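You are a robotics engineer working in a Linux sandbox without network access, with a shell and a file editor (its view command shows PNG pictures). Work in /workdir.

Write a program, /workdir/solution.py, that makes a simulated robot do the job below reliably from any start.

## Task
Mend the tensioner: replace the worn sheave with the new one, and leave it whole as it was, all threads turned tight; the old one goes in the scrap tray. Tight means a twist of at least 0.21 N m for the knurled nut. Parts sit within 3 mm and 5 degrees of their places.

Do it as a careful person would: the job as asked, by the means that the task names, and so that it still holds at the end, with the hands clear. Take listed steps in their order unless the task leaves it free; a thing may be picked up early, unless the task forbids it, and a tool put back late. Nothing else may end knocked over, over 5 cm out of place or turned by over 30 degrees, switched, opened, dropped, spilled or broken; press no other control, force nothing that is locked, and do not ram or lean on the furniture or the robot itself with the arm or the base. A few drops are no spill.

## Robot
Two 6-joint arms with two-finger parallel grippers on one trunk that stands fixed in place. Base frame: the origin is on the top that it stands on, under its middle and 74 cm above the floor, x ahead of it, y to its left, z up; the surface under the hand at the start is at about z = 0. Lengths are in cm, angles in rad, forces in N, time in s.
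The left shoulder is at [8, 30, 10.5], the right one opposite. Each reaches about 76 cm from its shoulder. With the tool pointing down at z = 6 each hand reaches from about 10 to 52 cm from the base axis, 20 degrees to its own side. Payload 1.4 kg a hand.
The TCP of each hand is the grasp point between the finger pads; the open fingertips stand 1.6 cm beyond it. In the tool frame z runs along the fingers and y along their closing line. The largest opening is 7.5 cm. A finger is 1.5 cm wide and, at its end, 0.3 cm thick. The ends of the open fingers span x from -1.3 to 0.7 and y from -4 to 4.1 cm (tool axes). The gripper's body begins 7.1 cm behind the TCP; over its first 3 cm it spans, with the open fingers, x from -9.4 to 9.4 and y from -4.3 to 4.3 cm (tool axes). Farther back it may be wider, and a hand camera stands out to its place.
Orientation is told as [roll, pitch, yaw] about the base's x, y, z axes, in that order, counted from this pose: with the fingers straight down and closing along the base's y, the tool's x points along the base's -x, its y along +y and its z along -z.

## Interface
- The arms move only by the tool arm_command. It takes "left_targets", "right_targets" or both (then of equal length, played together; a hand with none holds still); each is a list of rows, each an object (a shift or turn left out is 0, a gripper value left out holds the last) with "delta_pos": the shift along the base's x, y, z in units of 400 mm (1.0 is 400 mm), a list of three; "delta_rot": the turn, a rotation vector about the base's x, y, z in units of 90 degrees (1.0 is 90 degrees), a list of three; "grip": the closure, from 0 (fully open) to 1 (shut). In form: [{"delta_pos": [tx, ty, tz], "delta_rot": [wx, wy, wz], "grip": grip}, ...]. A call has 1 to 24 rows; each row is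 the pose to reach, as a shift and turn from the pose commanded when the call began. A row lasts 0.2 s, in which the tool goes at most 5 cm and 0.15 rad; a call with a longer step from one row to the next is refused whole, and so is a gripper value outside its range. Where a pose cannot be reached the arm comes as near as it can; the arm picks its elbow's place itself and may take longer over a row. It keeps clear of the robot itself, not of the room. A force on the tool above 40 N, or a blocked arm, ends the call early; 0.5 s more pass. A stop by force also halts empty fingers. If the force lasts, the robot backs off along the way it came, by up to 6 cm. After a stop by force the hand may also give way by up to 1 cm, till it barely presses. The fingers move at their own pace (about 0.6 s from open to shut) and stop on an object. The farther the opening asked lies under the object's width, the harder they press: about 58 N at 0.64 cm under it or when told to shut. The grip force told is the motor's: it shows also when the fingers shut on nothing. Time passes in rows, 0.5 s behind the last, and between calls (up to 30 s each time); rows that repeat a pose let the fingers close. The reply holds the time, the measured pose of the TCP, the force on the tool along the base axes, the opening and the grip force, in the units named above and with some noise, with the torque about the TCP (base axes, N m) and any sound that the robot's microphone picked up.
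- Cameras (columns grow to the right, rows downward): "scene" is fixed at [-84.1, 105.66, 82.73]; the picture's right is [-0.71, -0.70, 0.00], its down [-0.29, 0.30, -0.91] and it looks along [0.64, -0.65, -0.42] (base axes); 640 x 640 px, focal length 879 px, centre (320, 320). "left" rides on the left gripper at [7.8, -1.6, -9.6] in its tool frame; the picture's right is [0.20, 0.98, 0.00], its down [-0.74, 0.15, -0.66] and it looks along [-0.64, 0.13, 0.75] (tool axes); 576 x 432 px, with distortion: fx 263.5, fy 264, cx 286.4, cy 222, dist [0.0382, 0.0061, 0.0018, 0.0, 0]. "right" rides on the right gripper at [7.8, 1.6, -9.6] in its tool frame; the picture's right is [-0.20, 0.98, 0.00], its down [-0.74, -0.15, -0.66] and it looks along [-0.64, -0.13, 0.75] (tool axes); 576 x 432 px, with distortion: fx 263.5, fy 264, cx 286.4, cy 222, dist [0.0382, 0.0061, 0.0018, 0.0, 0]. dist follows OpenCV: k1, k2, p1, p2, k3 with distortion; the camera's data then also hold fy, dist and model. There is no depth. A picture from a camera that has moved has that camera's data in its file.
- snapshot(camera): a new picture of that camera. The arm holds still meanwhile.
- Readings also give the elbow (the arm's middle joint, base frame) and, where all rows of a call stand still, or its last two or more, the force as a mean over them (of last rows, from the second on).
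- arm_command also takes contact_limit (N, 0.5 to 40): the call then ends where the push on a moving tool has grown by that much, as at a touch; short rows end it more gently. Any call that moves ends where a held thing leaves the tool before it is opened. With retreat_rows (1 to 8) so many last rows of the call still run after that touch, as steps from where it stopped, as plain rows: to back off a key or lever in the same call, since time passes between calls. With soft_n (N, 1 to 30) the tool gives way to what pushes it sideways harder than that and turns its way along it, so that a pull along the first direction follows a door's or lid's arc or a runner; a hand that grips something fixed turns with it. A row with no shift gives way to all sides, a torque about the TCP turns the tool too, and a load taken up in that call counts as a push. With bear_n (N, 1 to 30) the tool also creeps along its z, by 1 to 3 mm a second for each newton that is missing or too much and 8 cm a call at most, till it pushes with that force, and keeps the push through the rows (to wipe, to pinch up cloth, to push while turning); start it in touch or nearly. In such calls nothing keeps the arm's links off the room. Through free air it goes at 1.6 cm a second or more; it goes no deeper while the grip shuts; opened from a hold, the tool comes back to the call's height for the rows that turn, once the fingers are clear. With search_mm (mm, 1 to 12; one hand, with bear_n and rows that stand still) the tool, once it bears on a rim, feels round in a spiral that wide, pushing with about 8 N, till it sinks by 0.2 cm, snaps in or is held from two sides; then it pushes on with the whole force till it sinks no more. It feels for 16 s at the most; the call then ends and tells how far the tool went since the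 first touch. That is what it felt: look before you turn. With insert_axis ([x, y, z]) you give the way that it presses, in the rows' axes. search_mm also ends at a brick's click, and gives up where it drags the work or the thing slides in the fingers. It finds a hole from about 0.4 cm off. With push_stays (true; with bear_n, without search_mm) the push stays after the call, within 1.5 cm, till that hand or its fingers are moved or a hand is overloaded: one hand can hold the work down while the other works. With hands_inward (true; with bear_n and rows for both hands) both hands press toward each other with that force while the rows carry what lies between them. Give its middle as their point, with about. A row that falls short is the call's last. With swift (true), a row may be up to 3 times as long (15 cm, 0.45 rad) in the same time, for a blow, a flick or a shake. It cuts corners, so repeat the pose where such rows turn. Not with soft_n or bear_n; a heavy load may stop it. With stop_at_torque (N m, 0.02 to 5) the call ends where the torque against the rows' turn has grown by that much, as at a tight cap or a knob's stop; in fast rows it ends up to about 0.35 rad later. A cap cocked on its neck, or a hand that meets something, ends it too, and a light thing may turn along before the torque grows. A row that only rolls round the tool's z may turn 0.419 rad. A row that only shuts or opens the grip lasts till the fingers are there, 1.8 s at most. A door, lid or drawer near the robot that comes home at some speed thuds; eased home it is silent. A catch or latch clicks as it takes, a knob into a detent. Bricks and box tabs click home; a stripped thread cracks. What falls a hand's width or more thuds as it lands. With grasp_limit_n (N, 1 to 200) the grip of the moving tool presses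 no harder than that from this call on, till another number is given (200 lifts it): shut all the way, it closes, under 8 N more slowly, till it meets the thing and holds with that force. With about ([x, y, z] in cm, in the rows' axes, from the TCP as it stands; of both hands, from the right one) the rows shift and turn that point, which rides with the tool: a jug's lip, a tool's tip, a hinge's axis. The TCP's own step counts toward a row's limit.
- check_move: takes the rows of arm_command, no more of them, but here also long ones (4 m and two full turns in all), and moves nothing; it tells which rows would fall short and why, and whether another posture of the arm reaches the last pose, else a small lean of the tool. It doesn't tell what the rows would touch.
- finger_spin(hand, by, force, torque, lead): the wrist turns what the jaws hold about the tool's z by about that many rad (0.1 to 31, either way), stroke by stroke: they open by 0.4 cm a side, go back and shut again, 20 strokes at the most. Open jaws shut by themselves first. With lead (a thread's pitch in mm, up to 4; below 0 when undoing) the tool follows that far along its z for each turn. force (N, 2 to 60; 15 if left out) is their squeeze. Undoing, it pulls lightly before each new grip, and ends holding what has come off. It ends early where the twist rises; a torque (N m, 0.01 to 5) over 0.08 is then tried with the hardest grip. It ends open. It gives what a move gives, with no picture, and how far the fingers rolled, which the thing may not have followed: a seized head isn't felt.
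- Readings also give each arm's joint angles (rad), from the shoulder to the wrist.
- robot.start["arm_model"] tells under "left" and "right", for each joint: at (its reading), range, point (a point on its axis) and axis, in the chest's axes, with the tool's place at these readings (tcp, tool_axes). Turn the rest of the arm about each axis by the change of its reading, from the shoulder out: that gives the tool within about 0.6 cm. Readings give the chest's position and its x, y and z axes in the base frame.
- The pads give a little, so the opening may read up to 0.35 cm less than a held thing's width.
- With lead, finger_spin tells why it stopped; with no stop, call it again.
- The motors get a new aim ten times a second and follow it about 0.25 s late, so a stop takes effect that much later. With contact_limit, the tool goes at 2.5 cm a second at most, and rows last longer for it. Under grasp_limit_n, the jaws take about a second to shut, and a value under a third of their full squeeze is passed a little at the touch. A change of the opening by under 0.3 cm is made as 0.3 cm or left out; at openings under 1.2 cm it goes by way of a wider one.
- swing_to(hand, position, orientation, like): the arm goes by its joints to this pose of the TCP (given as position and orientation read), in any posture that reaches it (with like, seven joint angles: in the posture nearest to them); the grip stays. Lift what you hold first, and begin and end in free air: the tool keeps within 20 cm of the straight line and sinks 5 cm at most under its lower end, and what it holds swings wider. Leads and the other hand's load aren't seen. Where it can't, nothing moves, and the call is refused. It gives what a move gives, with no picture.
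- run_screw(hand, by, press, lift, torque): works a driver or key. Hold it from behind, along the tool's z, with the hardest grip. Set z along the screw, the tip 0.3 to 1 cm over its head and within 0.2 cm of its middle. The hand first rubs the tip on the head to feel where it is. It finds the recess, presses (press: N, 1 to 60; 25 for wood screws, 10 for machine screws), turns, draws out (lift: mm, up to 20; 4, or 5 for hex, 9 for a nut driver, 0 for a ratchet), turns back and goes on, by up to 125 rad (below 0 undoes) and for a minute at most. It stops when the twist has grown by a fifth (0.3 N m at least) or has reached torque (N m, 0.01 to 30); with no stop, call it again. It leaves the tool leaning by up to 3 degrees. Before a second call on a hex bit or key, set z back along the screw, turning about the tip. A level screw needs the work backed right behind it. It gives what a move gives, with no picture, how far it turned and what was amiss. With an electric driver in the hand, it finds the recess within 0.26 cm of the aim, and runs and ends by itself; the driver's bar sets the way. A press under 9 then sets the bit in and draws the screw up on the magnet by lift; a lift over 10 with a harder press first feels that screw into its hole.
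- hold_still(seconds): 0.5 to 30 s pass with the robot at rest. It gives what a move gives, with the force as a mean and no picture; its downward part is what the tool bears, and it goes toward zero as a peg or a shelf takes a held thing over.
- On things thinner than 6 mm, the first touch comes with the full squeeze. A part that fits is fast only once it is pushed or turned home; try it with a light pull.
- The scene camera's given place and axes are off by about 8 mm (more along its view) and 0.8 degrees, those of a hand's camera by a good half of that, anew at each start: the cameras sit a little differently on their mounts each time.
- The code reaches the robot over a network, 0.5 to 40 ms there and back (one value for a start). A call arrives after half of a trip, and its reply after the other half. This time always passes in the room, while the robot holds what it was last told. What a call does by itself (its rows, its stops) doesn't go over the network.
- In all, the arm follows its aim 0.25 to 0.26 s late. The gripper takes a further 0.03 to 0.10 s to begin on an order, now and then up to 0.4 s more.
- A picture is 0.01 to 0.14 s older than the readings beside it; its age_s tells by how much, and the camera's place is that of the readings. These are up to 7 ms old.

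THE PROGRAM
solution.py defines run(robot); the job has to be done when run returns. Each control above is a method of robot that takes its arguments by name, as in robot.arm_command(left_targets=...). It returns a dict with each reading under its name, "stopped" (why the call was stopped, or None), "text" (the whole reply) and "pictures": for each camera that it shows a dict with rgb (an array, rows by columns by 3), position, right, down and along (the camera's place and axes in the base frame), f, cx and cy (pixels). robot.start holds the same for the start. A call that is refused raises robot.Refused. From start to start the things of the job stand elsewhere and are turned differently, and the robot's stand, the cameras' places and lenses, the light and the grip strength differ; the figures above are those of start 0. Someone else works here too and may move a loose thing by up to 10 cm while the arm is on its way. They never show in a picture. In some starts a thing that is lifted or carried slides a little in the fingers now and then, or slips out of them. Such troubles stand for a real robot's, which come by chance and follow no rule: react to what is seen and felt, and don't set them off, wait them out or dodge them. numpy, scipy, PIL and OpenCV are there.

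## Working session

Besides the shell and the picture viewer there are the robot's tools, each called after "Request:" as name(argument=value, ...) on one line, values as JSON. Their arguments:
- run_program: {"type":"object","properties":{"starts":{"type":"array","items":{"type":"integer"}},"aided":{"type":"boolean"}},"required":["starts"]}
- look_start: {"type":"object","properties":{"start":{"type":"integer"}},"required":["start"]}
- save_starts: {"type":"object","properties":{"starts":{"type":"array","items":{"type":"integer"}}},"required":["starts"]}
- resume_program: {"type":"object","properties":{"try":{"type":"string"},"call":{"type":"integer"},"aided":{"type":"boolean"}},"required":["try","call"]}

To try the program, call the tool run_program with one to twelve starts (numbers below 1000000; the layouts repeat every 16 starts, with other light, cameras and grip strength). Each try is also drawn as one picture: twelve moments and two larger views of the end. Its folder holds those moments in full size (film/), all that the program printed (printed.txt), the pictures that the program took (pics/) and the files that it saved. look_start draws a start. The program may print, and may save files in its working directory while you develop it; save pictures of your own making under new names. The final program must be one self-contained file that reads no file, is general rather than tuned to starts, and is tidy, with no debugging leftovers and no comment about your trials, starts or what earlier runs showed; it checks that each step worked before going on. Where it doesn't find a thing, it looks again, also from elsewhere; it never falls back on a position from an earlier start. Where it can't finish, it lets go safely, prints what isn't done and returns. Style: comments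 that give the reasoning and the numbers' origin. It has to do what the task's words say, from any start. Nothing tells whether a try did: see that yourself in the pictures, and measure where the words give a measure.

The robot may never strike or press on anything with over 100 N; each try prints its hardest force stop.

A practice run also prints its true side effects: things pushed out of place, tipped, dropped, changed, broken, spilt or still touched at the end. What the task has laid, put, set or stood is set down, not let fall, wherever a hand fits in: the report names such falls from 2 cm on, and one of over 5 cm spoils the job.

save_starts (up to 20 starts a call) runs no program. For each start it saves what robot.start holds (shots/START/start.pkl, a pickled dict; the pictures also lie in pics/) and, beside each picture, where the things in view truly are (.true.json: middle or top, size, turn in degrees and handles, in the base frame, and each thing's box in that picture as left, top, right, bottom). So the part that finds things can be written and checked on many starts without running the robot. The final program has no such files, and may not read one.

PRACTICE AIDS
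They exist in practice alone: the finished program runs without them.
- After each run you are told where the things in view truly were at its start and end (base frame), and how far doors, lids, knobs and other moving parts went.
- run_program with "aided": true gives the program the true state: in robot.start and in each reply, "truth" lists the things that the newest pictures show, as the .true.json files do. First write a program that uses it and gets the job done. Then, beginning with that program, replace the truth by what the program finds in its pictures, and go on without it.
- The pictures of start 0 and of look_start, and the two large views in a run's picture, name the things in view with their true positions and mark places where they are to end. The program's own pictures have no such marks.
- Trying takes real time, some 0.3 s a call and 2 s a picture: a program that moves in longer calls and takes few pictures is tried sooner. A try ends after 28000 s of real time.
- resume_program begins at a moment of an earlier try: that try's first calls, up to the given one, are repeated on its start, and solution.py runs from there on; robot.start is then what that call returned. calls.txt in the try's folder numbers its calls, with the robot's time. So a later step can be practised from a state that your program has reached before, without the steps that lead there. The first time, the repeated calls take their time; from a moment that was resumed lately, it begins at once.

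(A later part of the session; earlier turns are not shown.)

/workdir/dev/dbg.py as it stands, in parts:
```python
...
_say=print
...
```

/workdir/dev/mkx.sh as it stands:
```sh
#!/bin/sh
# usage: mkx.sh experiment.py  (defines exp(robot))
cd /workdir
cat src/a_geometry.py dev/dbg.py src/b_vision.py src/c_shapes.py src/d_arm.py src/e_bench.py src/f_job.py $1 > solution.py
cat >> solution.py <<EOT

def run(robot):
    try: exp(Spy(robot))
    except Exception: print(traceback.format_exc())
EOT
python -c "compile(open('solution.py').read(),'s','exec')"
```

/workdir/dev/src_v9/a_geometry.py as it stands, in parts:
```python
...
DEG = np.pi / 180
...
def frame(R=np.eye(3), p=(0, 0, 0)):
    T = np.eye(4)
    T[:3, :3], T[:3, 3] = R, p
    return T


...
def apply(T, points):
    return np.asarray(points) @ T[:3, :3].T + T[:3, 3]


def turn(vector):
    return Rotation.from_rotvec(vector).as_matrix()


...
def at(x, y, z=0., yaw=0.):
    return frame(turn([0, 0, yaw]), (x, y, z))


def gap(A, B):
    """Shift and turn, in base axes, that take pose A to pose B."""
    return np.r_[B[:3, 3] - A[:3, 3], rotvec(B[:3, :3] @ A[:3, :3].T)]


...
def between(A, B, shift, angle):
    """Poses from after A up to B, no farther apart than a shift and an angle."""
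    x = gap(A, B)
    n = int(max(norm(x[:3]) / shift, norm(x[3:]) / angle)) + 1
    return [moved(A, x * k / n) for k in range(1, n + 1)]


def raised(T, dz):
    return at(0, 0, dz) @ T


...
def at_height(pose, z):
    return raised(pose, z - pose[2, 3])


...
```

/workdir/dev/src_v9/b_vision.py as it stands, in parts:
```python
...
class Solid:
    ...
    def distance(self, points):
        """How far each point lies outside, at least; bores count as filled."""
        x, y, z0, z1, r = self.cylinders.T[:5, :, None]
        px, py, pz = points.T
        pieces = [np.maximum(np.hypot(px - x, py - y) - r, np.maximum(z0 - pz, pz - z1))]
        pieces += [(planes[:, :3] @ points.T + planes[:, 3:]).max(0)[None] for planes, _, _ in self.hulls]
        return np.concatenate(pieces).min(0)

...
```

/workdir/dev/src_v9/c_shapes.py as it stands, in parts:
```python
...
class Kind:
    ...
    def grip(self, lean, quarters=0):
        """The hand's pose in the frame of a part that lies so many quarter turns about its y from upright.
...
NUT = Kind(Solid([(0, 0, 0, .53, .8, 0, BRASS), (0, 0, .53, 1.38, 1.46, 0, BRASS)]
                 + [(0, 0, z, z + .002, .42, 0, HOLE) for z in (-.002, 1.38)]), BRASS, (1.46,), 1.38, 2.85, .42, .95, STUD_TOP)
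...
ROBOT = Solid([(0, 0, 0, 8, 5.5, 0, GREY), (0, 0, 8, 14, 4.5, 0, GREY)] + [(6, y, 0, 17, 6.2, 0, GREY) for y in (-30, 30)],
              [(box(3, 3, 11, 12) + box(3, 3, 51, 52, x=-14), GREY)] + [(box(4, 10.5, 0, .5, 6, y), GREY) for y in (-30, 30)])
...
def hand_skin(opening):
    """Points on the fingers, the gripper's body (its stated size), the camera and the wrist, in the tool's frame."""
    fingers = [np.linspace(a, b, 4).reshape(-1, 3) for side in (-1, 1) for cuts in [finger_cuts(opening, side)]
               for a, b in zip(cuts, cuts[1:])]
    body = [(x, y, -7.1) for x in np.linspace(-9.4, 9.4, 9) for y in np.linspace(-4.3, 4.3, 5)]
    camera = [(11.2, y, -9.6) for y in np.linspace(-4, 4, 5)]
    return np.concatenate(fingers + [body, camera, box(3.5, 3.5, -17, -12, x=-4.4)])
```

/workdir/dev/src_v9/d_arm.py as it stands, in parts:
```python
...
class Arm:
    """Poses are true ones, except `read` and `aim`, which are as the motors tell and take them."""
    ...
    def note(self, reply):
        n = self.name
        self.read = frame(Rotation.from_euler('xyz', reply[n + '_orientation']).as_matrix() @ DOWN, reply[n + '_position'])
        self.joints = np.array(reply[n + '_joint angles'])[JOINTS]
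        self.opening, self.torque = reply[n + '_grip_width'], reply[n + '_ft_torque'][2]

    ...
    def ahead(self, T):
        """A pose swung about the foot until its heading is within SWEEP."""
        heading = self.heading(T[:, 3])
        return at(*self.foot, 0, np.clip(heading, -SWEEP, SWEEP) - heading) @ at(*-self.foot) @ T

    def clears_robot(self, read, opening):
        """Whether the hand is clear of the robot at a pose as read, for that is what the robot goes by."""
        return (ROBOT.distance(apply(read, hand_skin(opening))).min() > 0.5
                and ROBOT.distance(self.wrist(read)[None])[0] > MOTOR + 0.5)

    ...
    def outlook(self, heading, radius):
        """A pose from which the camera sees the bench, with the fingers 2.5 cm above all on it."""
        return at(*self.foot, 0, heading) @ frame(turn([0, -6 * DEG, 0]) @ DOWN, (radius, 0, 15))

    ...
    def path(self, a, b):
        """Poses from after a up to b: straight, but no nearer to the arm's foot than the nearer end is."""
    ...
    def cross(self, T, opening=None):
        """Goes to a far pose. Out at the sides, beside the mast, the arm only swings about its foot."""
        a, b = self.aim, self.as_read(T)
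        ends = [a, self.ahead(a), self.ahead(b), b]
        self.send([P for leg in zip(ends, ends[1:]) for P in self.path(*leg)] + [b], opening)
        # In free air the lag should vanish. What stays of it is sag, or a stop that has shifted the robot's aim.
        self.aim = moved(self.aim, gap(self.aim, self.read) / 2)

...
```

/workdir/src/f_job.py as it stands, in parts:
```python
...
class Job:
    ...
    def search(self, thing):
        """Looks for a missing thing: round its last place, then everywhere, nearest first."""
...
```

```bash
cd /workdir; sed -n '225,450p' runs/050_start41013/log.txt | grep -v "  spot" | cut -c1-330 | tail -42; echo; grep -n "DROP\|RECOV" runs/049_start41013/log.txt | head -3
```

```text
DROP pushed -78.0 7.4
   [186] t=281.2 l pos [ 2.14 -9.67 13.48] spin 107 lag [-0.   -0.02 -0.35] [ 0.3 -0.  -0. ] F [-0.1  2.3 -2.7] w 0.0 44.3   
   [187] t=286.6 l pos [26.44 20.16 14.82] spin 40 lag [-0.13 -0.2   0.1 ] [-0.5  0.4 -0.1] F [ 4.2 -2.3  3.1] w 0.0 44.8   
   [188] t=289.1 l pos [25.87 39.23 14.82] spin 0 lag [-0.   -0.06  0.11] [-0.5 -0.1 -0.1] F [-0.2  0.4 -1.3] w 0.0 44.3   
   [189] t=293.0 r pos [ 11.06 -15.04  15.1 ] spin 0 lag [ 0.1  -0.25  0.12] [-0.  -0.1 -0.4] F [ 0.6  0.2 -0.5] w 7.48 0.1   
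      truth: knurled nut [1.8, -6.3, 0.7] y-99.0 t0
  look 46 [190] r pos [ 11.03 -15.11  15.15] surprise [-0.04 -0.02  0.01] [-0.1 -0.1 -0.1] sd 0.07 131/147 | new sheave 40/42 [25.51 24.6   0.  ] | scrap tray 43/71 [ 23.44 -24.86  -0.  ] yaw -74.7
   [191] t=307.0 r pos [ 12.39 -10.08  15.1 ] spin 0 lag [-0.1  -0.04  0.1 ] [-0.2 -0.3 -0.2] F [-0.3 -1.9  0.5] w 7.48 0.0   
  look 47 [192] r pos [ 12.4  -10.13  15.09] surprise [-0.02 -0.01 -0.02] [0. 0. 0.] sd 0.07 181/191 | new sheave 45/47 [25.52 24.64  0.  ] | scrap tray 28/46 [ 23.46 -24.88  -0.  ] yaw -74.7 | left nut 35/37 [ 1.91 -7.56 -0.09] tilt 6
   [193] t=324.3 r pos [ 2.14 -8.54 13.8 ] spin 0 lag [ 0.1  -0.16  0.02] [ 0.4 -0.1  0. ] F [ 2.4 -0.9  0. ] w 4.48 0.1   
   [194] t=325.8 r pos [ 2.13 -8.17  7.97] spin 0 lag [0.09 0.21 0.03] [ 0.4 -0.2  0. ] F [-1.2 -0.4  1.1] w 4.48 0.0   
  look 48 [195] r pos [ 2.09 -8.15  8.13] surprise [-0.07  0.04  0.11] [ 0.2 -0.1  0. ] sd 0.12 86/101 | new sheave 40/46 [25.57 24.74  0.  ] | left nut 52/52 [ 2.   -7.42  0.11] tilt 2
   [196] t=341.7 r pos [ 2.23 -8.34  4.59] spin 0 lag [0.14 0.2  0.37] [-0.2 -0.6 -0.1] F [-1.5  0.6  1.5] w 4.48 0.1   
   [197] t=342.4 r pos [ 2.23 -8.34  4.59] spin 0 lag [0.18 0.22 0.67] [-0.8 -1.  -0.2] F [-0.8  0.7  1.7] w 4.48 0.0   ["right hand out of reach, approached as far as the arm can: row 1 (row 1: the arm would meet the robot's body; short by 0.3 cm and 0.017 rad)"]
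   [198] t=343.3 r pos [ 2.23 -8.34  4.59] spin 0 lag [0.04 0.02 0.31] [-0.6 -0.4 -0.1] F [-0.7  0.   0.7] w 4.48 0.0   ["right hand out of reach, approached as far as the arm can: row 2 (row 2: the arm would meet the robot's body; short by 0.3 cm and 0.017 rad)"]
   [199] t=344.1 r pos [ 2.23 -8.34  4.58] spin 0 lag [0.04 0.02 0.31] [-0.6 -0.4 -0.1] F [-1.4  0.1  0.7] w 4.48 0.1   ["right hand out of reach, approached as far as the arm can: row 1 (row 1: the arm would meet the robot's body; short by 0.3 cm and 0.017 rad)"]
  look 49 [200] r pos [ 2.22 -8.36  4.66] surprise [-0.01  0.01  0.1 ] [ 0.2 -0.  -0.1] sd 0.12 81/98 | new sheave 43/49 [25.63 24.81  0.  ] | left nut 57/62 [ 1.94 -7.45  0.15] tilt 1
   [201] t=357.0 r pos [ 2.24 -8.35  4.62] spin 0 lag [0.11 0.1  2.45] [-1.1 -0.3 -0.2] F [-1.   0.6  0.2] w 4.48 0.1   ["right hand out of reach, approached as far as the arm can: row 1 (row 1: the arm would meet the robot's body; short by 0.7 cm and 0.0 rad)"]
!!! Trying again: the right arm stopped: out of reach.
   [202] t=358.1 r pos [ 2.36 -9.02  5.1 ] spin 0 lag [-0.53  1.75 -1.98] [0.4 0.2 0.1] F [-1.6  0.4 -0.4] w 4.48 0.0   ["right hand out of reach, approached as far as the arm can: row 3 (row 3: the arm would meet the robot's body; short by 0.8 cm and 0.0 rad)"]
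   [203] t=359.4 r pos [ 2.36 -9.02  5.1 ] spin 0 lag [-0.08 -0.01 -8.61] [0.1 0.  0. ] F [-0.5  0.1  0. ] w 4.48 0.0   ["right hand out of reach, approached as far as the arm can: row 1 (row 1: the arm would meet the robot's body; short by 1.5 cm and 0.0 rad)"]
!!! Trying again: the right arm stopped: out of reach.
   [204] t=360.1 r pos [ 2.36 -9.02  5.11] spin 0 lag [-0.62  2.42 -2.44] [ 0.2 -0.1  0. ] F [-1.7 -0.2 -0.6] w 4.48 0.0   ["right hand out of reach, approached as far as the arm can: row 1 (row 1: the arm would meet the robot's body; short by 0.6 cm and 0.0 rad)"]
   [205] t=361.3 r pos [ 2.36 -9.02  5.11] spin 0 lag [-0.08 -0.01 -8.6 ] [0.1 0.  0. ] F [-0.3 -0.2  0. ] w 4.48 0.1   ["right hand out of reach, approached as far as the arm can: row 1 (row 1: the arm would meet the robot's body; short by 1.4 cm and 0.0 rad)"]
!!! Trying again: the right arm stopped: out of reach.
   [206] t=362.0 r pos [ 2.36 -9.02  5.11] spin 0 lag [-0.62  2.42 -2.45] [ 0.2 -0.1  0. ] F [-0.3  0.4 -1. ] w 4.48 0.0   ["right hand out of reach, approached as far as the arm can: row 1 (row 1: the arm would meet the robot's body; short by 0.6 cm and 0.0 rad)"]
!!! Trying again: no hand can get at the left nut.
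   [207] t=372.4 r pos [ 2.37 -9.    5.15] spin 0 lag [-0.61  2.44 -2.42] [ 0.2 -0.1  0. ] F [-0.4  0.2 -0.9] w 4.48 0.0   ["right hand out of reach, approached as far as the arm can: row 1 (row 1: the arm would meet the robot's body; short by 0.5 cm and 0.0 rad)"]
   [208] t=373.1 r pos [ 2.37 -9.    5.15] spin 0 lag [-0.07 -0.01 -8.57] [ 0.1  0.  -0. ] F [-1.1  0.  -1.2] w 4.48 0.0   ["right hand out of reach, approached as far as the arm can: row 1 (row 1: the arm would meet the robot's body; short by 1.4 cm and 0.0 rad)"]
!!! Trying again: the right arm stopped: out of reach.
   [209] t=373.9 r pos [ 2.37 -9.    5.15] spin 0 lag [-0.62  2.43 -2.46] [ 0.2 -0.1 -0. ] F [-0.5  0.4 -1.4] w 4.48 0.0   ["right hand out of reach, approached as far as the arm can: row 1 (row 1: the arm would meet the robot's body; short by 0.6 cm and 0.0 rad)"]
   [210] t=374.6 r pos [ 2.37 -9.    5.15] spin 0 lag [-0.07 -0.01 -8.57] [ 0.1  0.  -0. ] F [-1.3  0.1 -0.3] w 4.48 0.0   ["right hand out of reach, approached as far as the arm can: row 1 (row 1: the arm would meet the robot's body; short by 1.4 cm and 0.0 rad)"]
!!! Trying again: the right arm stopped: out of reach.
   [211] t=375.3 r pos [ 2.37 -9.    5.15] spin 0 lag [-0.62  2.43 -2.46] [ 0.2 -0.1 -0. ] F [-0.7  1.2  0.3] w 4.48 0.1   ["right hand out of reach, approached as far as the arm can: row 1 (row 1: the arm would meet the robot's body; short by 0.6 cm and 0.0 rad)"]
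   [212] t=376.0 r pos [ 2.37 -9.    5.15] spin 0 lag [-0.07 -0.01 -8.57] [ 0.1  0.  -0. ] F [-0.9  0.1 -0.7] w 4.48 0.0   ["right hand out of reach, approached as far as the arm can: row 1 (row 1: the arm would meet the robot's body; short by 1.5 cm and 0.0 rad)"]
!!! Trying again: the right arm stopped: out of reach.
   [213] t=376.8 r pos [ 2.37 -8.99  5.15] spin 0 lag [-0.62  2.44 -2.46] [ 0.2 -0.1 -0. ] F [-0.4  0.7 -1. ] w 4.48 0.1   ["right hand out of reach, approached as far as the arm can: row 1 (row 1: the arm would meet the robot's body; short by 0.6 cm and 0.0 rad)"]
   [214] t=377.5 r pos [ 2.37 -8.99  5.16] spin 0 lag [-0.07 -0.01 -8.56] [ 0.1  0.  -0. ] F [ 0.2  0.6 -0.9] w 4.48 0.1   ["right hand out of reach, approached as far as the arm can: row 1 (row 1: the arm would meet the robot's body; short by 1.4 cm and 0.0 rad)"]
!!! Trying again: the right arm stopped: out of reach.
   [215] t=378.2 r pos [ 2.37 -8.99  5.16] spin 0 lag [-0.63  2.42 -2.46] [ 0.2 -0.1 -0. ] F [-0.1  1.3 -0.3] w 4.48 0.0   ["right hand out of reach, approached as far as the arm can: row 1 (row 1: the arm would meet the robot's body; short by 0.6 cm and 0.0 rad)"]

222:DROP pushed -78.0 7.4
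722:RECOVERED
774:DROP pushed 82.0 7.5
```

View /workdir/runs/050_start41013/film.png

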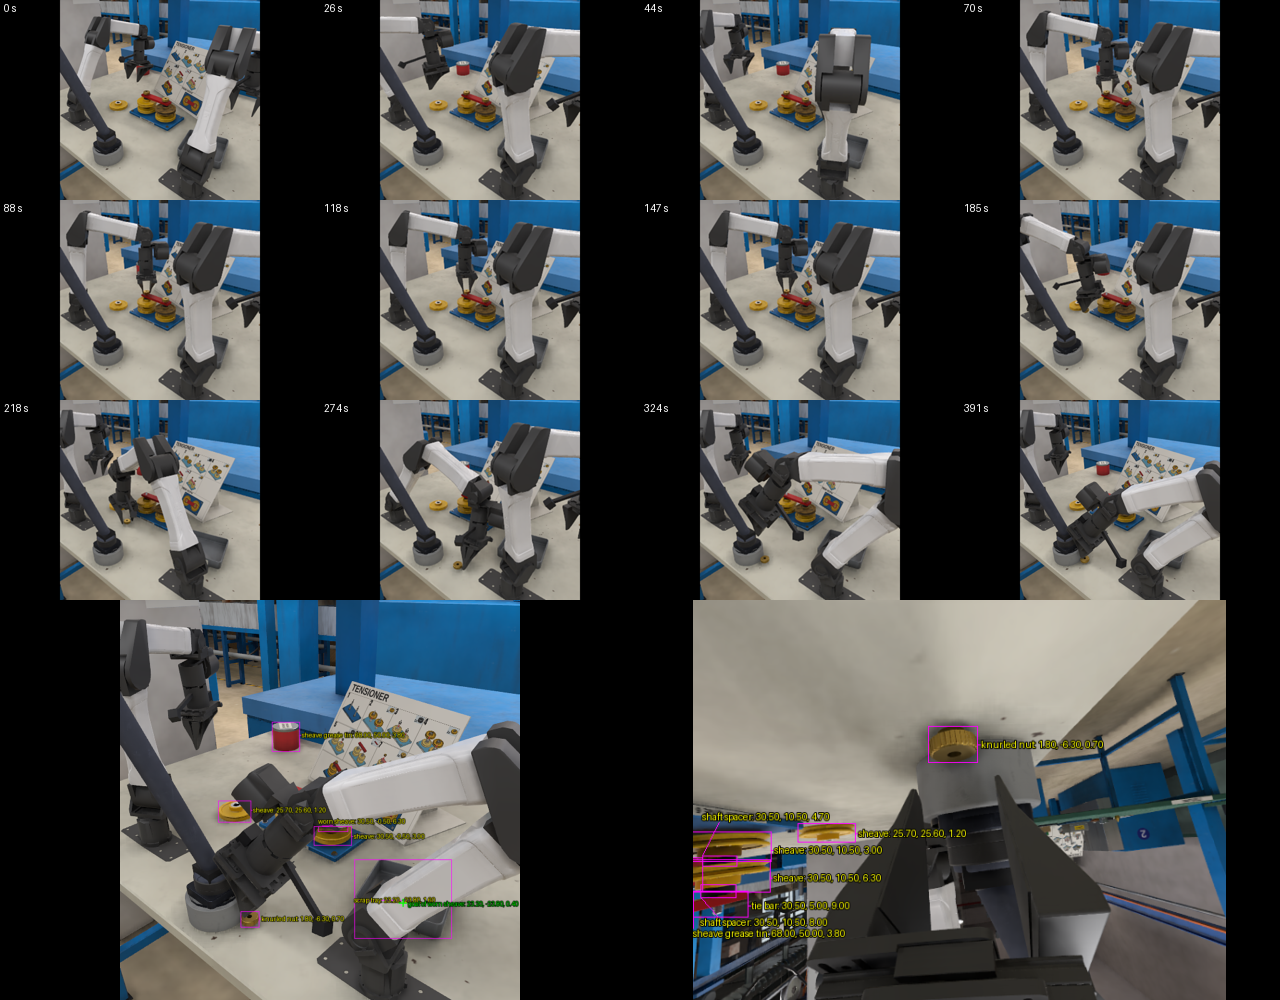

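```bash
cd /workdir; sed -n '198,204p' runs/050_start41013/calls.txt | cut -c1-200; cat > dev/pinch.py <<'EOF'
def exp(robot):
    arm=Arm(robot,'right')
    T=arm.read
    def chk(name,G):
        aims=between(T,G,0.8,0.05)
        rows=[{'delta_pos':(x[:3]/40).tolist(),'delta_rot':(x[3:]/(90*DEG)).tolist()} for x in (gap(T,A) for A in aims)]
        r=robot.check_move(right_targets=rows)
        _say(name,len(rows),r['text'][:230].replace('\n',' '))
    _say(T[:3,3])
    for n,d in dict(up=(0,0,2.5),fwd=(2.5,0,0),fwdup=(2.5,0,2.5),back=(-2.5,0,0),my=(0,-2.5,0),py=(0,1,0),down=(0,0,-1)).items(): chk(n,at(*d)@T)
    sw=lambda a: at(*arm.foot,0,a*DEG)@at(*-arm.foot)
    chk('swing',sw(-10)@T); chk('swingup',raised(sw(-10)@T,3)); chk('ahead',raised(arm.ahead(T),3))
    chk('unlean',T@frame(turn([0,10*DEG,0]))); chk('unlean2',T@frame(turn([0,-10*DEG,0])))
    chk('alongz',T@at(0,0,-2.5))
EOF
sh dev/mkx.sh dev/pinch.py
```

```text
198 344.1 s arm_command
199 344.1 s snapshot
200 357.0 s arm_command
201 358.1 s arm_command
202 359.4 s arm_command
203 360.1 s arm_command
204 361.3 s arm_command
```

Request:
resume_program(try="050_start41013", call=200, aided=true)

```text
start 41013: the program ran to its end; ended at 357 s after 0 calls; force stops 0; side effects: none; picture: runs/051_start41013/film.png
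truly, at the start (base frame, cm): sheave middle [30.5, 10.5, 3.0], turned -90.0 degrees; sheave middle [30.5, -0.5, 3.0], turned -90.0 degrees; sheave middle [30.5, 10.5, 6.3], turned -90.0 degrees; shaft spacer middle [30.5, 10.5, 8.0], turned -90.0 degrees; sheave middle [25.7, 25.6, 1.2], turned 142.0 degrees; shaft spacer middle [30.5, -0.5, 8.0], turned -90.0 degrees; tie bar middle [30.5, 5.0, 9.0], turned -90.0 degrees; knurled nut middle [30.5, 10.5, 10.2], turned -90.0 degrees; knurled nut middle [30.5, -0.5, 10.2], turned -90.0 degrees; worn sheave middle [30.5, -0.5, 6.3], turned -90.0 degrees; scrap tray middle [23.2, -23.8, 1.6], turned -76.0 degrees; tensioner leaflet middle [54.4, 2.7, 13.3], turned -108.0 degrees; repair clipboard middle [63.0, -43.0, 0.6], turned -99.0 degrees; sheave grease tin middle [68.0, 50.0, 3.8], turned -131.0 degrees
truly, at the end (base frame, cm): sheave middle [30.5, 10.5, 3.0], turned -90.0 degrees; shaft spacer middle [30.5, 10.5, 4.7], turned -90.0 degrees; sheave middle [30.5, -0.5, 3.0], turned -90.0 degrees; sheave middle [30.5, 10.5, 6.3], turned -90.0 degrees; shaft spacer middle [30.5, 10.5, 8.0], turned -90.0 degrees; sheave middle [25.7, 25.6, 1.2], turned 142.0 degrees; tie bar middle [30.5, 5.0, 9.0], turned -90.0 degrees; knurled nut middle [1.8, -6.3, 0.7], turned -99.0 degrees; worn sheave middle [30.5, -0.5, 6.3], turned -90.0 degrees; scrap tray middle [23.2, -23.8, 1.6], turned -76.0 degrees; sheave grease tin middle [68.0, 50.0, 3.8], turned -131.0 degrees
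Traceback (most recent call last):
  File "solution.py", line 1752, in run
    try: exp(Spy(robot))
         ~~~^^^^^^^^^^^^
  File "solution.py", line 1737, in exp
    arm=Arm(robot,'right')
  File "solution.py", line 688, in __init__
    self.view = View(start['pictures'][name])
                     ~~~~~~~~~~~~~~~~~^^^^^^
KeyError: 'right'
```

```bash
cd /workdir; python - <<'EOF'
p='/workdir/dev/pinch.py'
s=open(p).read()
s=s.replace("""    arm=Arm(robot,'right')
    T=arm.read
""","""    arm=Arm.__new__(Arm); arm.name='right'; arm.note(robot.start); arm.foot=np.array([6.,-30.])
    T=arm.read
""")
open(p,'w').write(s)
EOF
sh dev/mkx.sh dev/pinch.py
```

```text
(no output)
```

Request:
resume_program(try="050_start41013", call=200, aided=true)

```text
start 41013: the program ran to its end; ended at 357 s after 13 calls; force stops 0; side effects: none; picture: runs/052_start41013/film.png
truly, at the start (base frame, cm): sheave middle [30.5, 10.5, 3.0], turned -90.0 degrees; sheave middle [30.5, -0.5, 3.0], turned -90.0 degrees; sheave middle [30.5, 10.5, 6.3], turned -90.0 degrees; shaft spacer middle [30.5, 10.5, 8.0], turned -90.0 degrees; sheave middle [25.7, 25.6, 1.2], turned 142.0 degrees; shaft spacer middle [30.5, -0.5, 8.0], turned -90.0 degrees; tie bar middle [30.5, 5.0, 9.0], turned -90.0 degrees; knurled nut middle [30.5, 10.5, 10.2], turned -90.0 degrees; knurled nut middle [30.5, -0.5, 10.2], turned -90.0 degrees; worn sheave middle [30.5, -0.5, 6.3], turned -90.0 degrees; scrap tray middle [23.2, -23.8, 1.6], turned -76.0 degrees; tensioner leaflet middle [54.4, 2.7, 13.3], turned -108.0 degrees; repair clipboard middle [63.0, -43.0, 0.6], turned -99.0 degrees; sheave grease tin middle [68.0, 50.0, 3.8], turned -131.0 degrees
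truly, at the end (base frame, cm): sheave middle [30.5, 10.5, 3.0], turned -90.0 degrees; shaft spacer middle [30.5, 10.5, 4.7], turned -90.0 degrees; sheave middle [30.5, -0.5, 3.0], turned -90.0 degrees; sheave middle [30.5, 10.5, 6.3], turned -90.0 degrees; shaft spacer middle [30.5, 10.5, 8.0], turned -90.0 degrees; sheave middle [25.7, 25.6, 1.2], turned 142.0 degrees; tie bar middle [30.5, 5.0, 9.0], turned -90.0 degrees; knurled nut middle [1.8, -6.3, 0.7], turned -99.0 degrees; worn sheave middle [30.5, -0.5, 6.3], turned -90.0 degrees; scrap tray middle [23.2, -23.8, 1.6], turned -76.0 degrees; sheave grease tin middle [68.0, 50.0, 3.8], turned -131.0 degrees
[ 3.26 -8.1   4.13]
up 4 every row is in reach
fwd 4 every row is in reach
fwdup 5 every row is in reach
back 4 every row is in reach
my 4 right hand would fall short: row 2, 3, 4 (row 2: the arm would meet the robot's body; short by 0.4 cm and 0.0 rad; no clear posture reaches the last pose from here; it does with the tool turned by [0.07, -0.401, -0.332] rad about 
py 2 every row is in reach
down 2 right hand would fall short: row 1, 2 (row 1: the arm would meet the robot's body; short by 0.5 cm and 0.0 rad; no clear posture reaches the last pose from here; it does with the tool turned by [-0.157, -0.175, -0.105] rad about t
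swing 5 right hand would fall short: row 5 (row 5: the arm would meet the robot's body; short by 0.3 cm and 0.017 rad; another posture of the arm reaches the last pose)
swingup 7 every row is in reach
ahead 13 right hand would fall short: row 7, 8, 9, 10, 11, 12, 13 (row 7: the arm would meet the robot's body; short by 1.0 cm and 0.035 rad; another posture of the arm reaches the last pose)
unlean 4 every row is in reach
unlean2 4 right hand would fall short: row 2, 3, 4 (row 2: the arm would meet the robot's body; short by 0.0 cm and 0.087 rad; no clear posture reaches the last pose from here; it does with the tool turned by [-0.262, -0.052, 0.0] rad about
alongz 4 right hand would fall short: row 2, 3, 4 (row 2: the arm would meet the robot's body; short by 0.3 cm and 0.0 rad; no clear posture reaches the last pose from here; it does with the tool turned by [-0.157, -0.175, -0.105] rad abou
```

```bash
cd /workdir; sed -n 96,126p src/c_shapes.py; grep -c "Trying again" runs/050_start41026/log.txt; grep "Trying again" runs/050_start41026/log.txt | sort | uniq -c
cat > dev/pinch.py <<'EOF'
import re
def exp(robot):
    job=Job(robot); arm=job.arms[0]
    arm.cross(arm.outlook(60*DEG,25),4.4)
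    def ok(G):
        T=arm.aim
        aims=between(T,raised(G,0)@np.eye(4),400,9)
        top=at_height(G,15)
        aims=list(arm.path(T,top))[3::4]+[top]+between(top,G,2,1)
        rows=[{'delta_pos':(x[:3]/40).tolist(),'delta_rot':(x[3:]/(90*DEG)).tolist()} for x in (gap(T,A) for A in aims)]
        t=robot.check_move(right_targets=rows)['text']
        m=re.search(r'fall short: row ([\d, ]+) \(row \d+: ([^;]*);',t)
        if not m: return '.'
        rr=[int(k) for k in m.group(1).split(',')]
        return ('B' if 'body' in m.group(2) else 'J')+('!' if len(aims) in rr else '')+'@%.0f'%aims[rr[0]-1][2,3]
    for lean in (42,30,20):
      for heading in (0,60):
        out=[]
        for r in (16,18,20,21,22,23,24,26):
            G=at(*arm.foot,0,heading*DEG)@at(r,0,0)@NUT.grip(lean*DEG)
            d=min(ROBOT.distance(apply(raised(G,dz),hand_skin(4.4))).min() for dz in (0,3,6,9,12))
            out.append('r%d %s m%.1f'%(r,ok(G),d))
        _say(lean,heading,' | '.join(out))
EOF
sh dev/mkx.sh dev/pinch.py
```

```text
              [(box(3, 3, 11, 12) + box(3, 3, 51, 52, x=-14), GREY)] + [(box(4, 10.5, 0, .5, 6, y), GREY) for y in (-30, 30)])

# Cuts through a finger, from the tip up: near x, far x, z, then its outer and inner face at the near
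# and at the far edge (from the pad's plane).
FINGER_CUTS = [(.62, -.59, 1.49, .27, 0, .27, 0), (.63, -2.89, -1.2, .74, .06, .36, .06),
               (.64, -4.1, -2.5, 1.27, .37, .67, .17), (.65, -5.8, -4.88, 2.25, .45, 1., .05),
               (.65, -6., -5.6, 2.45, .6, 2., .6)]
TIP = 1.5


def finger_cuts(opening, side):
    return [[(x, side * (opening / 2 + t), z) for x, t in ((near, a), (near, b), (far, c), (far, d))]
            for near, far, z, a, b, c, d in FINGER_CUTS]


@lru_cache(64)
def hand_solids(opening):
    """The fingers' ends, whose outline is sharp, and the rest of the gripper, in the tool's frame."""
    sides = [finger_cuts(opening, side) for side in (-1, 1)]
    return (Solid([], [(cuts[i] + cuts[i + 1], FINGER) for cuts in sides for i in (0, 1)]),
            Solid([], [(sum(cuts[2:], []), FINGER) for cuts in sides] + [(box(3.2, 7.2, -9, -5.6, x=-2.6), FINGER)]))


@lru_cache(16)
def hand_skin(opening):
    """Points on the fingers, the gripper's body (its stated size), the camera and the wrist, in the tool's frame."""
    fingers = [np.linspace(a, b, 4).reshape(-1, 3) for side in (-1, 1) for cuts in [finger_cuts(opening, side)]
               for a, b in zip(cuts, cuts[1:])]
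    body = [(x, y, -7.1) for x in np.linspace(-9.4, 9.4, 9) for y in np.linspace(-4.3, 4.3, 5)]
    camera = [(11.2, y, -9.6) for y in np.linspace(-4, 4, 5)]
    return np.concatenate(fingers + [body, camera, box(3.5, 3.5, -17, -12, x=-4.4)])
1
      1 !!! Trying again: the right arm stopped: out of reach.
```

Request:
run_program(starts=[41013], aided=true)

```text
start 41013: the program ran to its end; ended at 4 s after 49 calls; force stops 0; side effects: none; picture: runs/053_start41013/film.png
truly, at the start (base frame, cm): sheave middle [30.5, 10.5, 3.0], turned -90.0 degrees; sheave middle [30.5, -0.5, 3.0], turned -90.0 degrees; sheave middle [30.5, 10.5, 6.3], turned -90.0 degrees; shaft spacer middle [30.5, 10.5, 8.0], turned -90.0 degrees; sheave middle [25.7, 25.6, 1.2], turned 142.0 degrees; shaft spacer middle [30.5, -0.5, 8.0], turned -90.0 degrees; tie bar middle [30.5, 5.0, 9.0], turned -90.0 degrees; knurled nut middle [30.5, 10.5, 10.2], turned -90.0 degrees; knurled nut middle [30.5, -0.5, 10.2], turned -90.0 degrees; worn sheave middle [30.5, -0.5, 6.3], turned -90.0 degrees; scrap tray middle [23.2, -23.8, 1.6], turned -76.0 degrees; tensioner leaflet middle [54.4, 2.7, 13.3], turned -108.0 degrees; repair clipboard middle [63.0, -43.0, 0.6], turned -99.0 degrees; sheave grease tin middle [68.0, 50.0, 3.8], turned -131.0 degrees
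truly, at the end (base frame, cm): sheave middle [30.5, 10.5, 3.0], turned -90.0 degrees; sheave middle [30.5, -0.5, 3.0], turned -90.0 degrees; sheave middle [30.5, 10.5, 6.3], turned -90.0 degrees; shaft spacer middle [30.5, 10.5, 8.0], turned -90.0 degrees; sheave middle [25.7, 25.6, 1.2], turned 142.0 degrees; shaft spacer middle [30.5, -0.5, 8.0], turned -90.0 degrees; tie bar middle [30.5, 5.0, 9.0], turned -90.0 degrees; knurled nut middle [30.5, 10.5, 10.2], turned -90.0 degrees; worn sheave middle [30.5, -0.5, 6.3], turned -90.0 degrees; scrap tray middle [23.2, -23.8, 1.6], turned -76.0 degrees; tensioner leaflet middle [54.4, 2.7, 13.3], turned -108.0 degrees; sheave grease tin middle [68.0, 50.0, 3.8], turned -131.0 degrees
42 0 r16 B!@15 m-6.0 | r18 B!@13 m-4.0 | r20 B!@11 m-2.0 | r21 B!@11 m-1.0 | r22 B!@9 m0.0 | r23 . m1.0 | r24 . m2.0 | r26 . m4.0
42 60 r16 B!@15 m-6.0 | r18 B!@13 m-4.0 | r20 B!@11 m-2.0 | r21 B!@11 m-1.0 | r22 B!@9 m-0.0 | r23 B!@4 m0.4 | r24 B!@4 m0.4 | r26 B!@4 m1.1
30 0 r16 B!@11 m-5.5 | r18 B!@9 m-3.5 | r20 B!@8 m-1.5 | r21 B!@8 m-0.5 | r22 . m0.5 | r23 . m1.5 | r24 . m2.5 | r26 . m4.5
30 60 r16 B!@11 m-5.5 | r18 B!@11 m-3.5 | r20 B!@8 m-1.5 | r21 B!@8 m-0.5 | r22 . m0.5 | r23 . m1.5 | r24 . m2.5 | r26 . m3.0
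20 0 r16 B!@9 m-4.6 | r18 B!@8 m-2.6 | r20 B!@4 m-0.6 | r21 . m0.4 | r22 . m1.4 | r23 . m2.4 | r24 . m3.4 | r26 . m5.4
20 60 r16 B!@9 m-4.6 | r18 B!@8 m-2.6 | r20 B!@4 m-0.6 | r21 . m0.4 | r22 . m1.4 | r23 . m2.4 | r24 . m3.4 | r26 . m5.0
```

```bash
cd /workdir; cp dev/src_v9/f_job.py src/f_job.py; python - <<'EOF'
p='/workdir/src/d_arm.py'
s=open(p).read()
old='''        return (ROBOT.distance(apply(read, hand_skin(opening))).min() > 0.5
'''
new='''        # It refuses moves that bring the camera within 1.2 cm of an arm's foot, even those that lead out again.
        return (ROBOT.distance(apply(read, hand_skin(opening))).min() > 1.4
'''
assert s.count(old)==1
open(p,'w').write(s.replace(old,new))
EOF
sh dev/mkx.sh dev/mastpush.py
```

```text
(no output)
```

Request:
run_program(starts=[41013,41014,41021,41026], aided=true)

```text
start 41013: the program ran to its end; ended at 1543 s after 438 calls; force stops 0; side effects: none; picture: runs/054_start41013/film.png
truly, at the start (base frame, cm): sheave middle [30.5, 10.5, 3.0], turned -90.0 degrees; sheave middle [30.5, -0.5, 3.0], turned -90.0 degrees; sheave middle [30.5, 10.5, 6.3], turned -90.0 degrees; shaft spacer middle [30.5, 10.5, 8.0], turned -90.0 degrees; sheave middle [25.7, 25.6, 1.2], turned 142.0 degrees; shaft spacer middle [30.5, -0.5, 8.0], turned -90.0 degrees; tie bar middle [30.5, 5.0, 9.0], turned -90.0 degrees; knurled nut middle [30.5, 10.5, 10.2], turned -90.0 degrees; knurled nut middle [30.5, -0.5, 10.2], turned -90.0 degrees; worn sheave middle [30.5, -0.5, 6.3], turned -90.0 degrees; scrap tray middle [23.2, -23.8, 1.6], turned -76.0 degrees; tensioner leaflet middle [54.4, 2.7, 13.3], turned -108.0 degrees; repair clipboard middle [63.0, -43.0, 0.6], turned -99.0 degrees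; sheave grease tin middle [68.0, 50.0, 3.8], turned -131.0 degrees
truly, at the end (base frame, cm): sheave middle [30.5, 10.5, 3.0], turned -90.0 degrees; sheave middle [30.5, -0.5, 3.0], turned -90.0 degrees; sheave middle [30.5, 10.5, 6.3], turned -89.0 degrees; shaft spacer middle [30.5, 10.5, 8.0], turned -90.0 degrees; sheave middle [25.7, 25.6, 1.2], turned 142.0 degrees; shaft spacer middle [30.5, -0.5, 8.0], turned -90.0 degrees; tie bar middle [30.5, 5.0, 9.0], turned -90.0 degrees; knurled nut middle [1.4, -7.0, 0.7], turned -9.0 degrees; knurled nut middle [30.5, -0.5, 10.2], turned -90.0 degrees; worn sheave middle [30.5, -0.5, 6.3], turned -90.0 degrees; scrap top [23.2, -23.8, 0.4], turned -76.0 degrees; scrap tray middle [23.2, -23.8, 1.6], turned -76.0 degrees; repair clipboard middle [63.0, -43.0, 0.6], turned -99.0 degrees; sheave grease tin middle [68.0, 50.0, 3.8], turned -131.0 degrees
plate [30.58  4.08] 0.4
recovered 0 of 1

start 41014: the program ran to its end; ended at 1104 s after 547 calls; force stops 0; side effects: none; picture: runs/054_start41014/film.png
truly, at the start (base frame, cm): sheave middle [30.5, -4.5, 3.0], turned -90.0 degrees; sheave middle [30.5, -15.5, 3.0], turned -90.0 degrees; sheave middle [30.5, -4.5, 6.3], turned -90.0 degrees; shaft spacer middle [30.5, -4.5, 8.0], turned -90.0 degrees; sheave middle [17.6, 12.3, 1.2], turned 13.0 degrees; shaft spacer middle [30.5, -15.5, 8.0], turned -90.0 degrees; tie bar middle [30.5, -10.0, 9.0], turned -90.0 degrees; knurled nut middle [30.5, -4.5, 10.2], turned -90.0 degrees; knurled nut middle [30.5, -15.5, 10.2], turned -90.0 degrees; worn sheave middle [30.5, -15.5, 6.3], turned -90.0 degrees; scrap top [23.8, -36.6, 0.4], turned -70.0 degrees; scrap tray middle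 [23.8, -36.6, 1.6], turned -70.0 degrees; tensioner leaflet middle [52.8, -9.0, 13.3], turned -86.0 degrees; sheave grease tin middle [68.0, 35.0, 3.8], turned -131.0 degrees; repair clipboard middle [63.0, -58.0, 0.6], turned -99.0 degrees
truly, at the end (base frame, cm): sheave middle [30.5, -4.5, 3.0], turned -90.0 degrees; sheave middle [30.5, -15.5, 3.0], turned -90.0 degrees; sheave middle [30.5, -4.5, 6.3], turned -90.0 degrees; shaft spacer middle [30.5, -4.5, 8.0], turned -90.0 degrees; sheave middle [17.6, 12.3, 1.2], turned 13.0 degrees; shaft spacer middle [30.5, -15.5, 8.0], turned -90.0 degrees; tie bar middle [30.5, -10.0, 9.0], turned -90.0 degrees; knurled nut middle [30.5, -4.5, 10.2], turned -90.0 degrees; knurled nut middle [18.6, -6.1, 0.7], turned 89.0 degrees; worn sheave middle [30.5, -15.5, 6.3], turned -90.0 degrees; scrap top [23.8, -36.6, 0.4], turned -70.0 degrees; scrap tray middle [23.8, -36.6, 1.6], turned -70.0 degrees; tensioner leaflet middle [52.8, -9.0, 13.3], turned -86.0 degrees
plate [ 30.23 -10.9 ] 2.3
recovered 5 of 5

start 41021: the program ran to its end; ended at 1331 s after 596 calls; force stops 0; side effects: none; picture: runs/054_start41021/film.png
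truly, at the start (base frame, cm): sheave middle [30.5, 15.5, 3.0], turned -90.0 degrees; sheave middle [30.5, 4.5, 3.0], turned -90.0 degrees; sheave middle [30.5, 15.5, 6.3], turned -90.0 degrees; sheave middle [25.9, 34.1, 1.2], turned 127.0 degrees; tie bar middle [30.5, 10.0, 9.0], turned -90.0 degrees; knurled nut middle [30.5, 15.5, 10.2], turned -90.0 degrees; knurled nut middle [30.5, 4.5, 10.2], turned -90.0 degrees; worn sheave middle [30.5, 4.5, 6.3], turned -90.0 degrees; scrap top [36.6, -11.0, 0.4], turned -76.0 degrees; scrap tray middle [36.6, -11.0, 1.6], turned -76.0 degrees; repair clipboard middle [63.0, -38.0, 0.6], turned -99.0 degrees; tensioner leaflet middle [59.8, 8.1, 13.3], turned -85.0 degrees; sheave grease tin middle [68.0, 55.0, 3.8], turned -131.0 degrees
truly, at the end (base frame, cm): sheave middle [30.5, 15.5, 3.0], turned -90.0 degrees; sheave middle [30.5, 15.5, 6.3], turned -90.0 degrees; sheave middle [25.9, 34.1, 1.2], turned 127.0 degrees; tie bar middle [30.5, 10.0, 9.0], turned -90.0 degrees; knurled nut middle [22.5, -7.8, 0.7], turned -74.0 degrees; knurled nut middle [30.5, 4.5, 10.2], turned -90.0 degrees; worn sheave middle [30.5, 4.5, 6.3], turned -90.0 degrees; scrap top [36.6, -11.0, 0.4], turned -76.0 degrees; scrap tray middle [36.6, -11.0, 1.6], turned -76.0 degrees; repair clipboard middle [63.0, -38.0, 0.6], turned -99.0 degrees
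plate [30.68  9.95] -2.0
recovered 5 of 5

start 41026: the program ran to its end; ended at 1619 s after 645 calls; force stops 0; side effects: none; picture: runs/054_start41026/film.png
truly, at the start (base frame, cm): sheave middle [30.5, 0.5, 3.0], turned -90.0 degrees; sheave middle [30.5, -10.5, 3.0], turned -90.0 degrees; sheave middle [30.5, 0.5, 6.3], turned -90.0 degrees; shaft spacer middle [30.5, 0.5, 8.0], turned -90.0 degrees; sheave middle [9.3, 12.9, 1.2], turned -123.0 degrees; shaft spacer middle [30.5, -10.5, 8.0], turned -90.0 degrees; tie bar middle [30.5, -5.0, 9.0], turned -90.0 degrees; knurled nut middle [30.5, 0.5, 10.2], turned -90.0 degrees; knurled nut middle [30.5, -10.5, 10.2], turned -90.0 degrees; worn sheave middle [30.5, -10.5, 6.3], turned -90.0 degrees; scrap top [22.5, -33.6, 0.4], turned -107.0 degrees; scrap tray middle [22.5, -33.6, 1.6], turned -107.0 degrees; sheave grease tin middle [68.0, 40.0, 3.8], turned -131.0 degrees; tensioner leaflet middle [63.3, 7.9, 13.3], turned -90.0 degrees; repair clipboard middle [63.0, -53.0, 0.6], turned -99.0 degrees
truly, at the end (base frame, cm): sheave middle [30.5, 0.5, 3.0], turned -90.0 degrees; shaft spacer middle [30.5, 0.5, 4.7], turned -90.0 degrees; sheave middle [30.5, -10.5, 3.0], turned -90.0 degrees; shaft spacer middle [30.5, -10.5, 4.7], turned -90.0 degrees; sheave middle [30.5, 0.5, 6.3], turned -90.0 degrees; shaft spacer middle [30.5, 0.5, 8.0], turned -90.0 degrees; sheave middle [9.3, 12.9, 1.2], turned -123.0 degrees; shaft spacer middle [30.5, -10.5, 8.0], turned -90.0 degrees; tie bar middle [30.5, -5.0, 9.0], turned -90.0 degrees; knurled nut middle [30.5, 0.5, 10.2], turned -90.0 degrees; knurled nut middle [30.2, 11.8, 0.7], turned -107.0 degrees; worn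 sheave middle [30.5, -10.5, 6.3], turned -90.0 degrees; scrap top [22.5, -33.6, 0.4], turned -107.0 degrees; scrap tray middle [22.5, -33.6, 1.6], turned -107.0 degrees; sheave grease tin middle [68.0, 40.0, 3.8], turned -131.0 degrees; repair clipboard middle [63.0, -53.0, 0.6], turned -99.0 degrees
plate [30.72 -5.18] 0.3
recovered 5 of 5
```

```bash
cd /workdir; grep "!!!" runs/054_start*/log.txt | sed 's/.*start//' | sed 's/.log.txt:/ /' | sort | uniq -c; grep -v "  spot" runs/054_start41013/log.txt | tail -4 | cut -c1-200; python - <<'EOF'
p='/workdir/src/d_arm.py'
s=open(p).read()
old='''        # It refuses moves that bring the camera within 1.2 cm of an arm's foot, even those that lead out again.
'''
new='''        # It keeps the camera some 1.2 cm off an arm's foot, and may not even let a hand rise from there.
'''
assert s.count(old)==1
open(p,'w').write(s.replace(old,new))
EOF
sh dev/mkx.sh dev/drops.py
```

```text
      1 41013 !!! Given up it did not work to x
     16 41013 !!! Trying again: no hand can get at the left nut.
      1 41013 !!! Trying again: something blocks the hand.
      1 41013 !!! Trying again: the fingers missed the left nut.
      1 41013 !!! Trying again: the left arm stopped: out of reach.
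      1 41013 !!! Trying again: the left arm stopped: stopped in row 10 (left hand): the held thing left the tool; the commanded pose is now the measured one.
      1 41013 !!! Trying again: the left arm stopped: stopped in row 9 (left hand): the held thing left the tool; the commanded pose is now the measured one.
      4 41013 !!! Trying again: the left nut is not where it was.
      1 41014 !!! Trying again: something blocks the hand.
      1 41021 !!! Trying again: no hand can get at the left nut.
      1 41021 !!! Trying again: the left nut is not where it was.
      3 41026 !!! Trying again: no hand can get at the right nut.
!!! Trying again: no hand can get at the left nut.
!!! Given up it did not work to x
   [439] t=1542.7 r pos [ 25.88 -39.15  14.93] spin 0 lag [-0.08  0.16 -0.  ] [-0.2  0.1  0. ] F [-0.6  1.3 -1.6] w 7.48 0.0   
END real 1936 cpu 994
```

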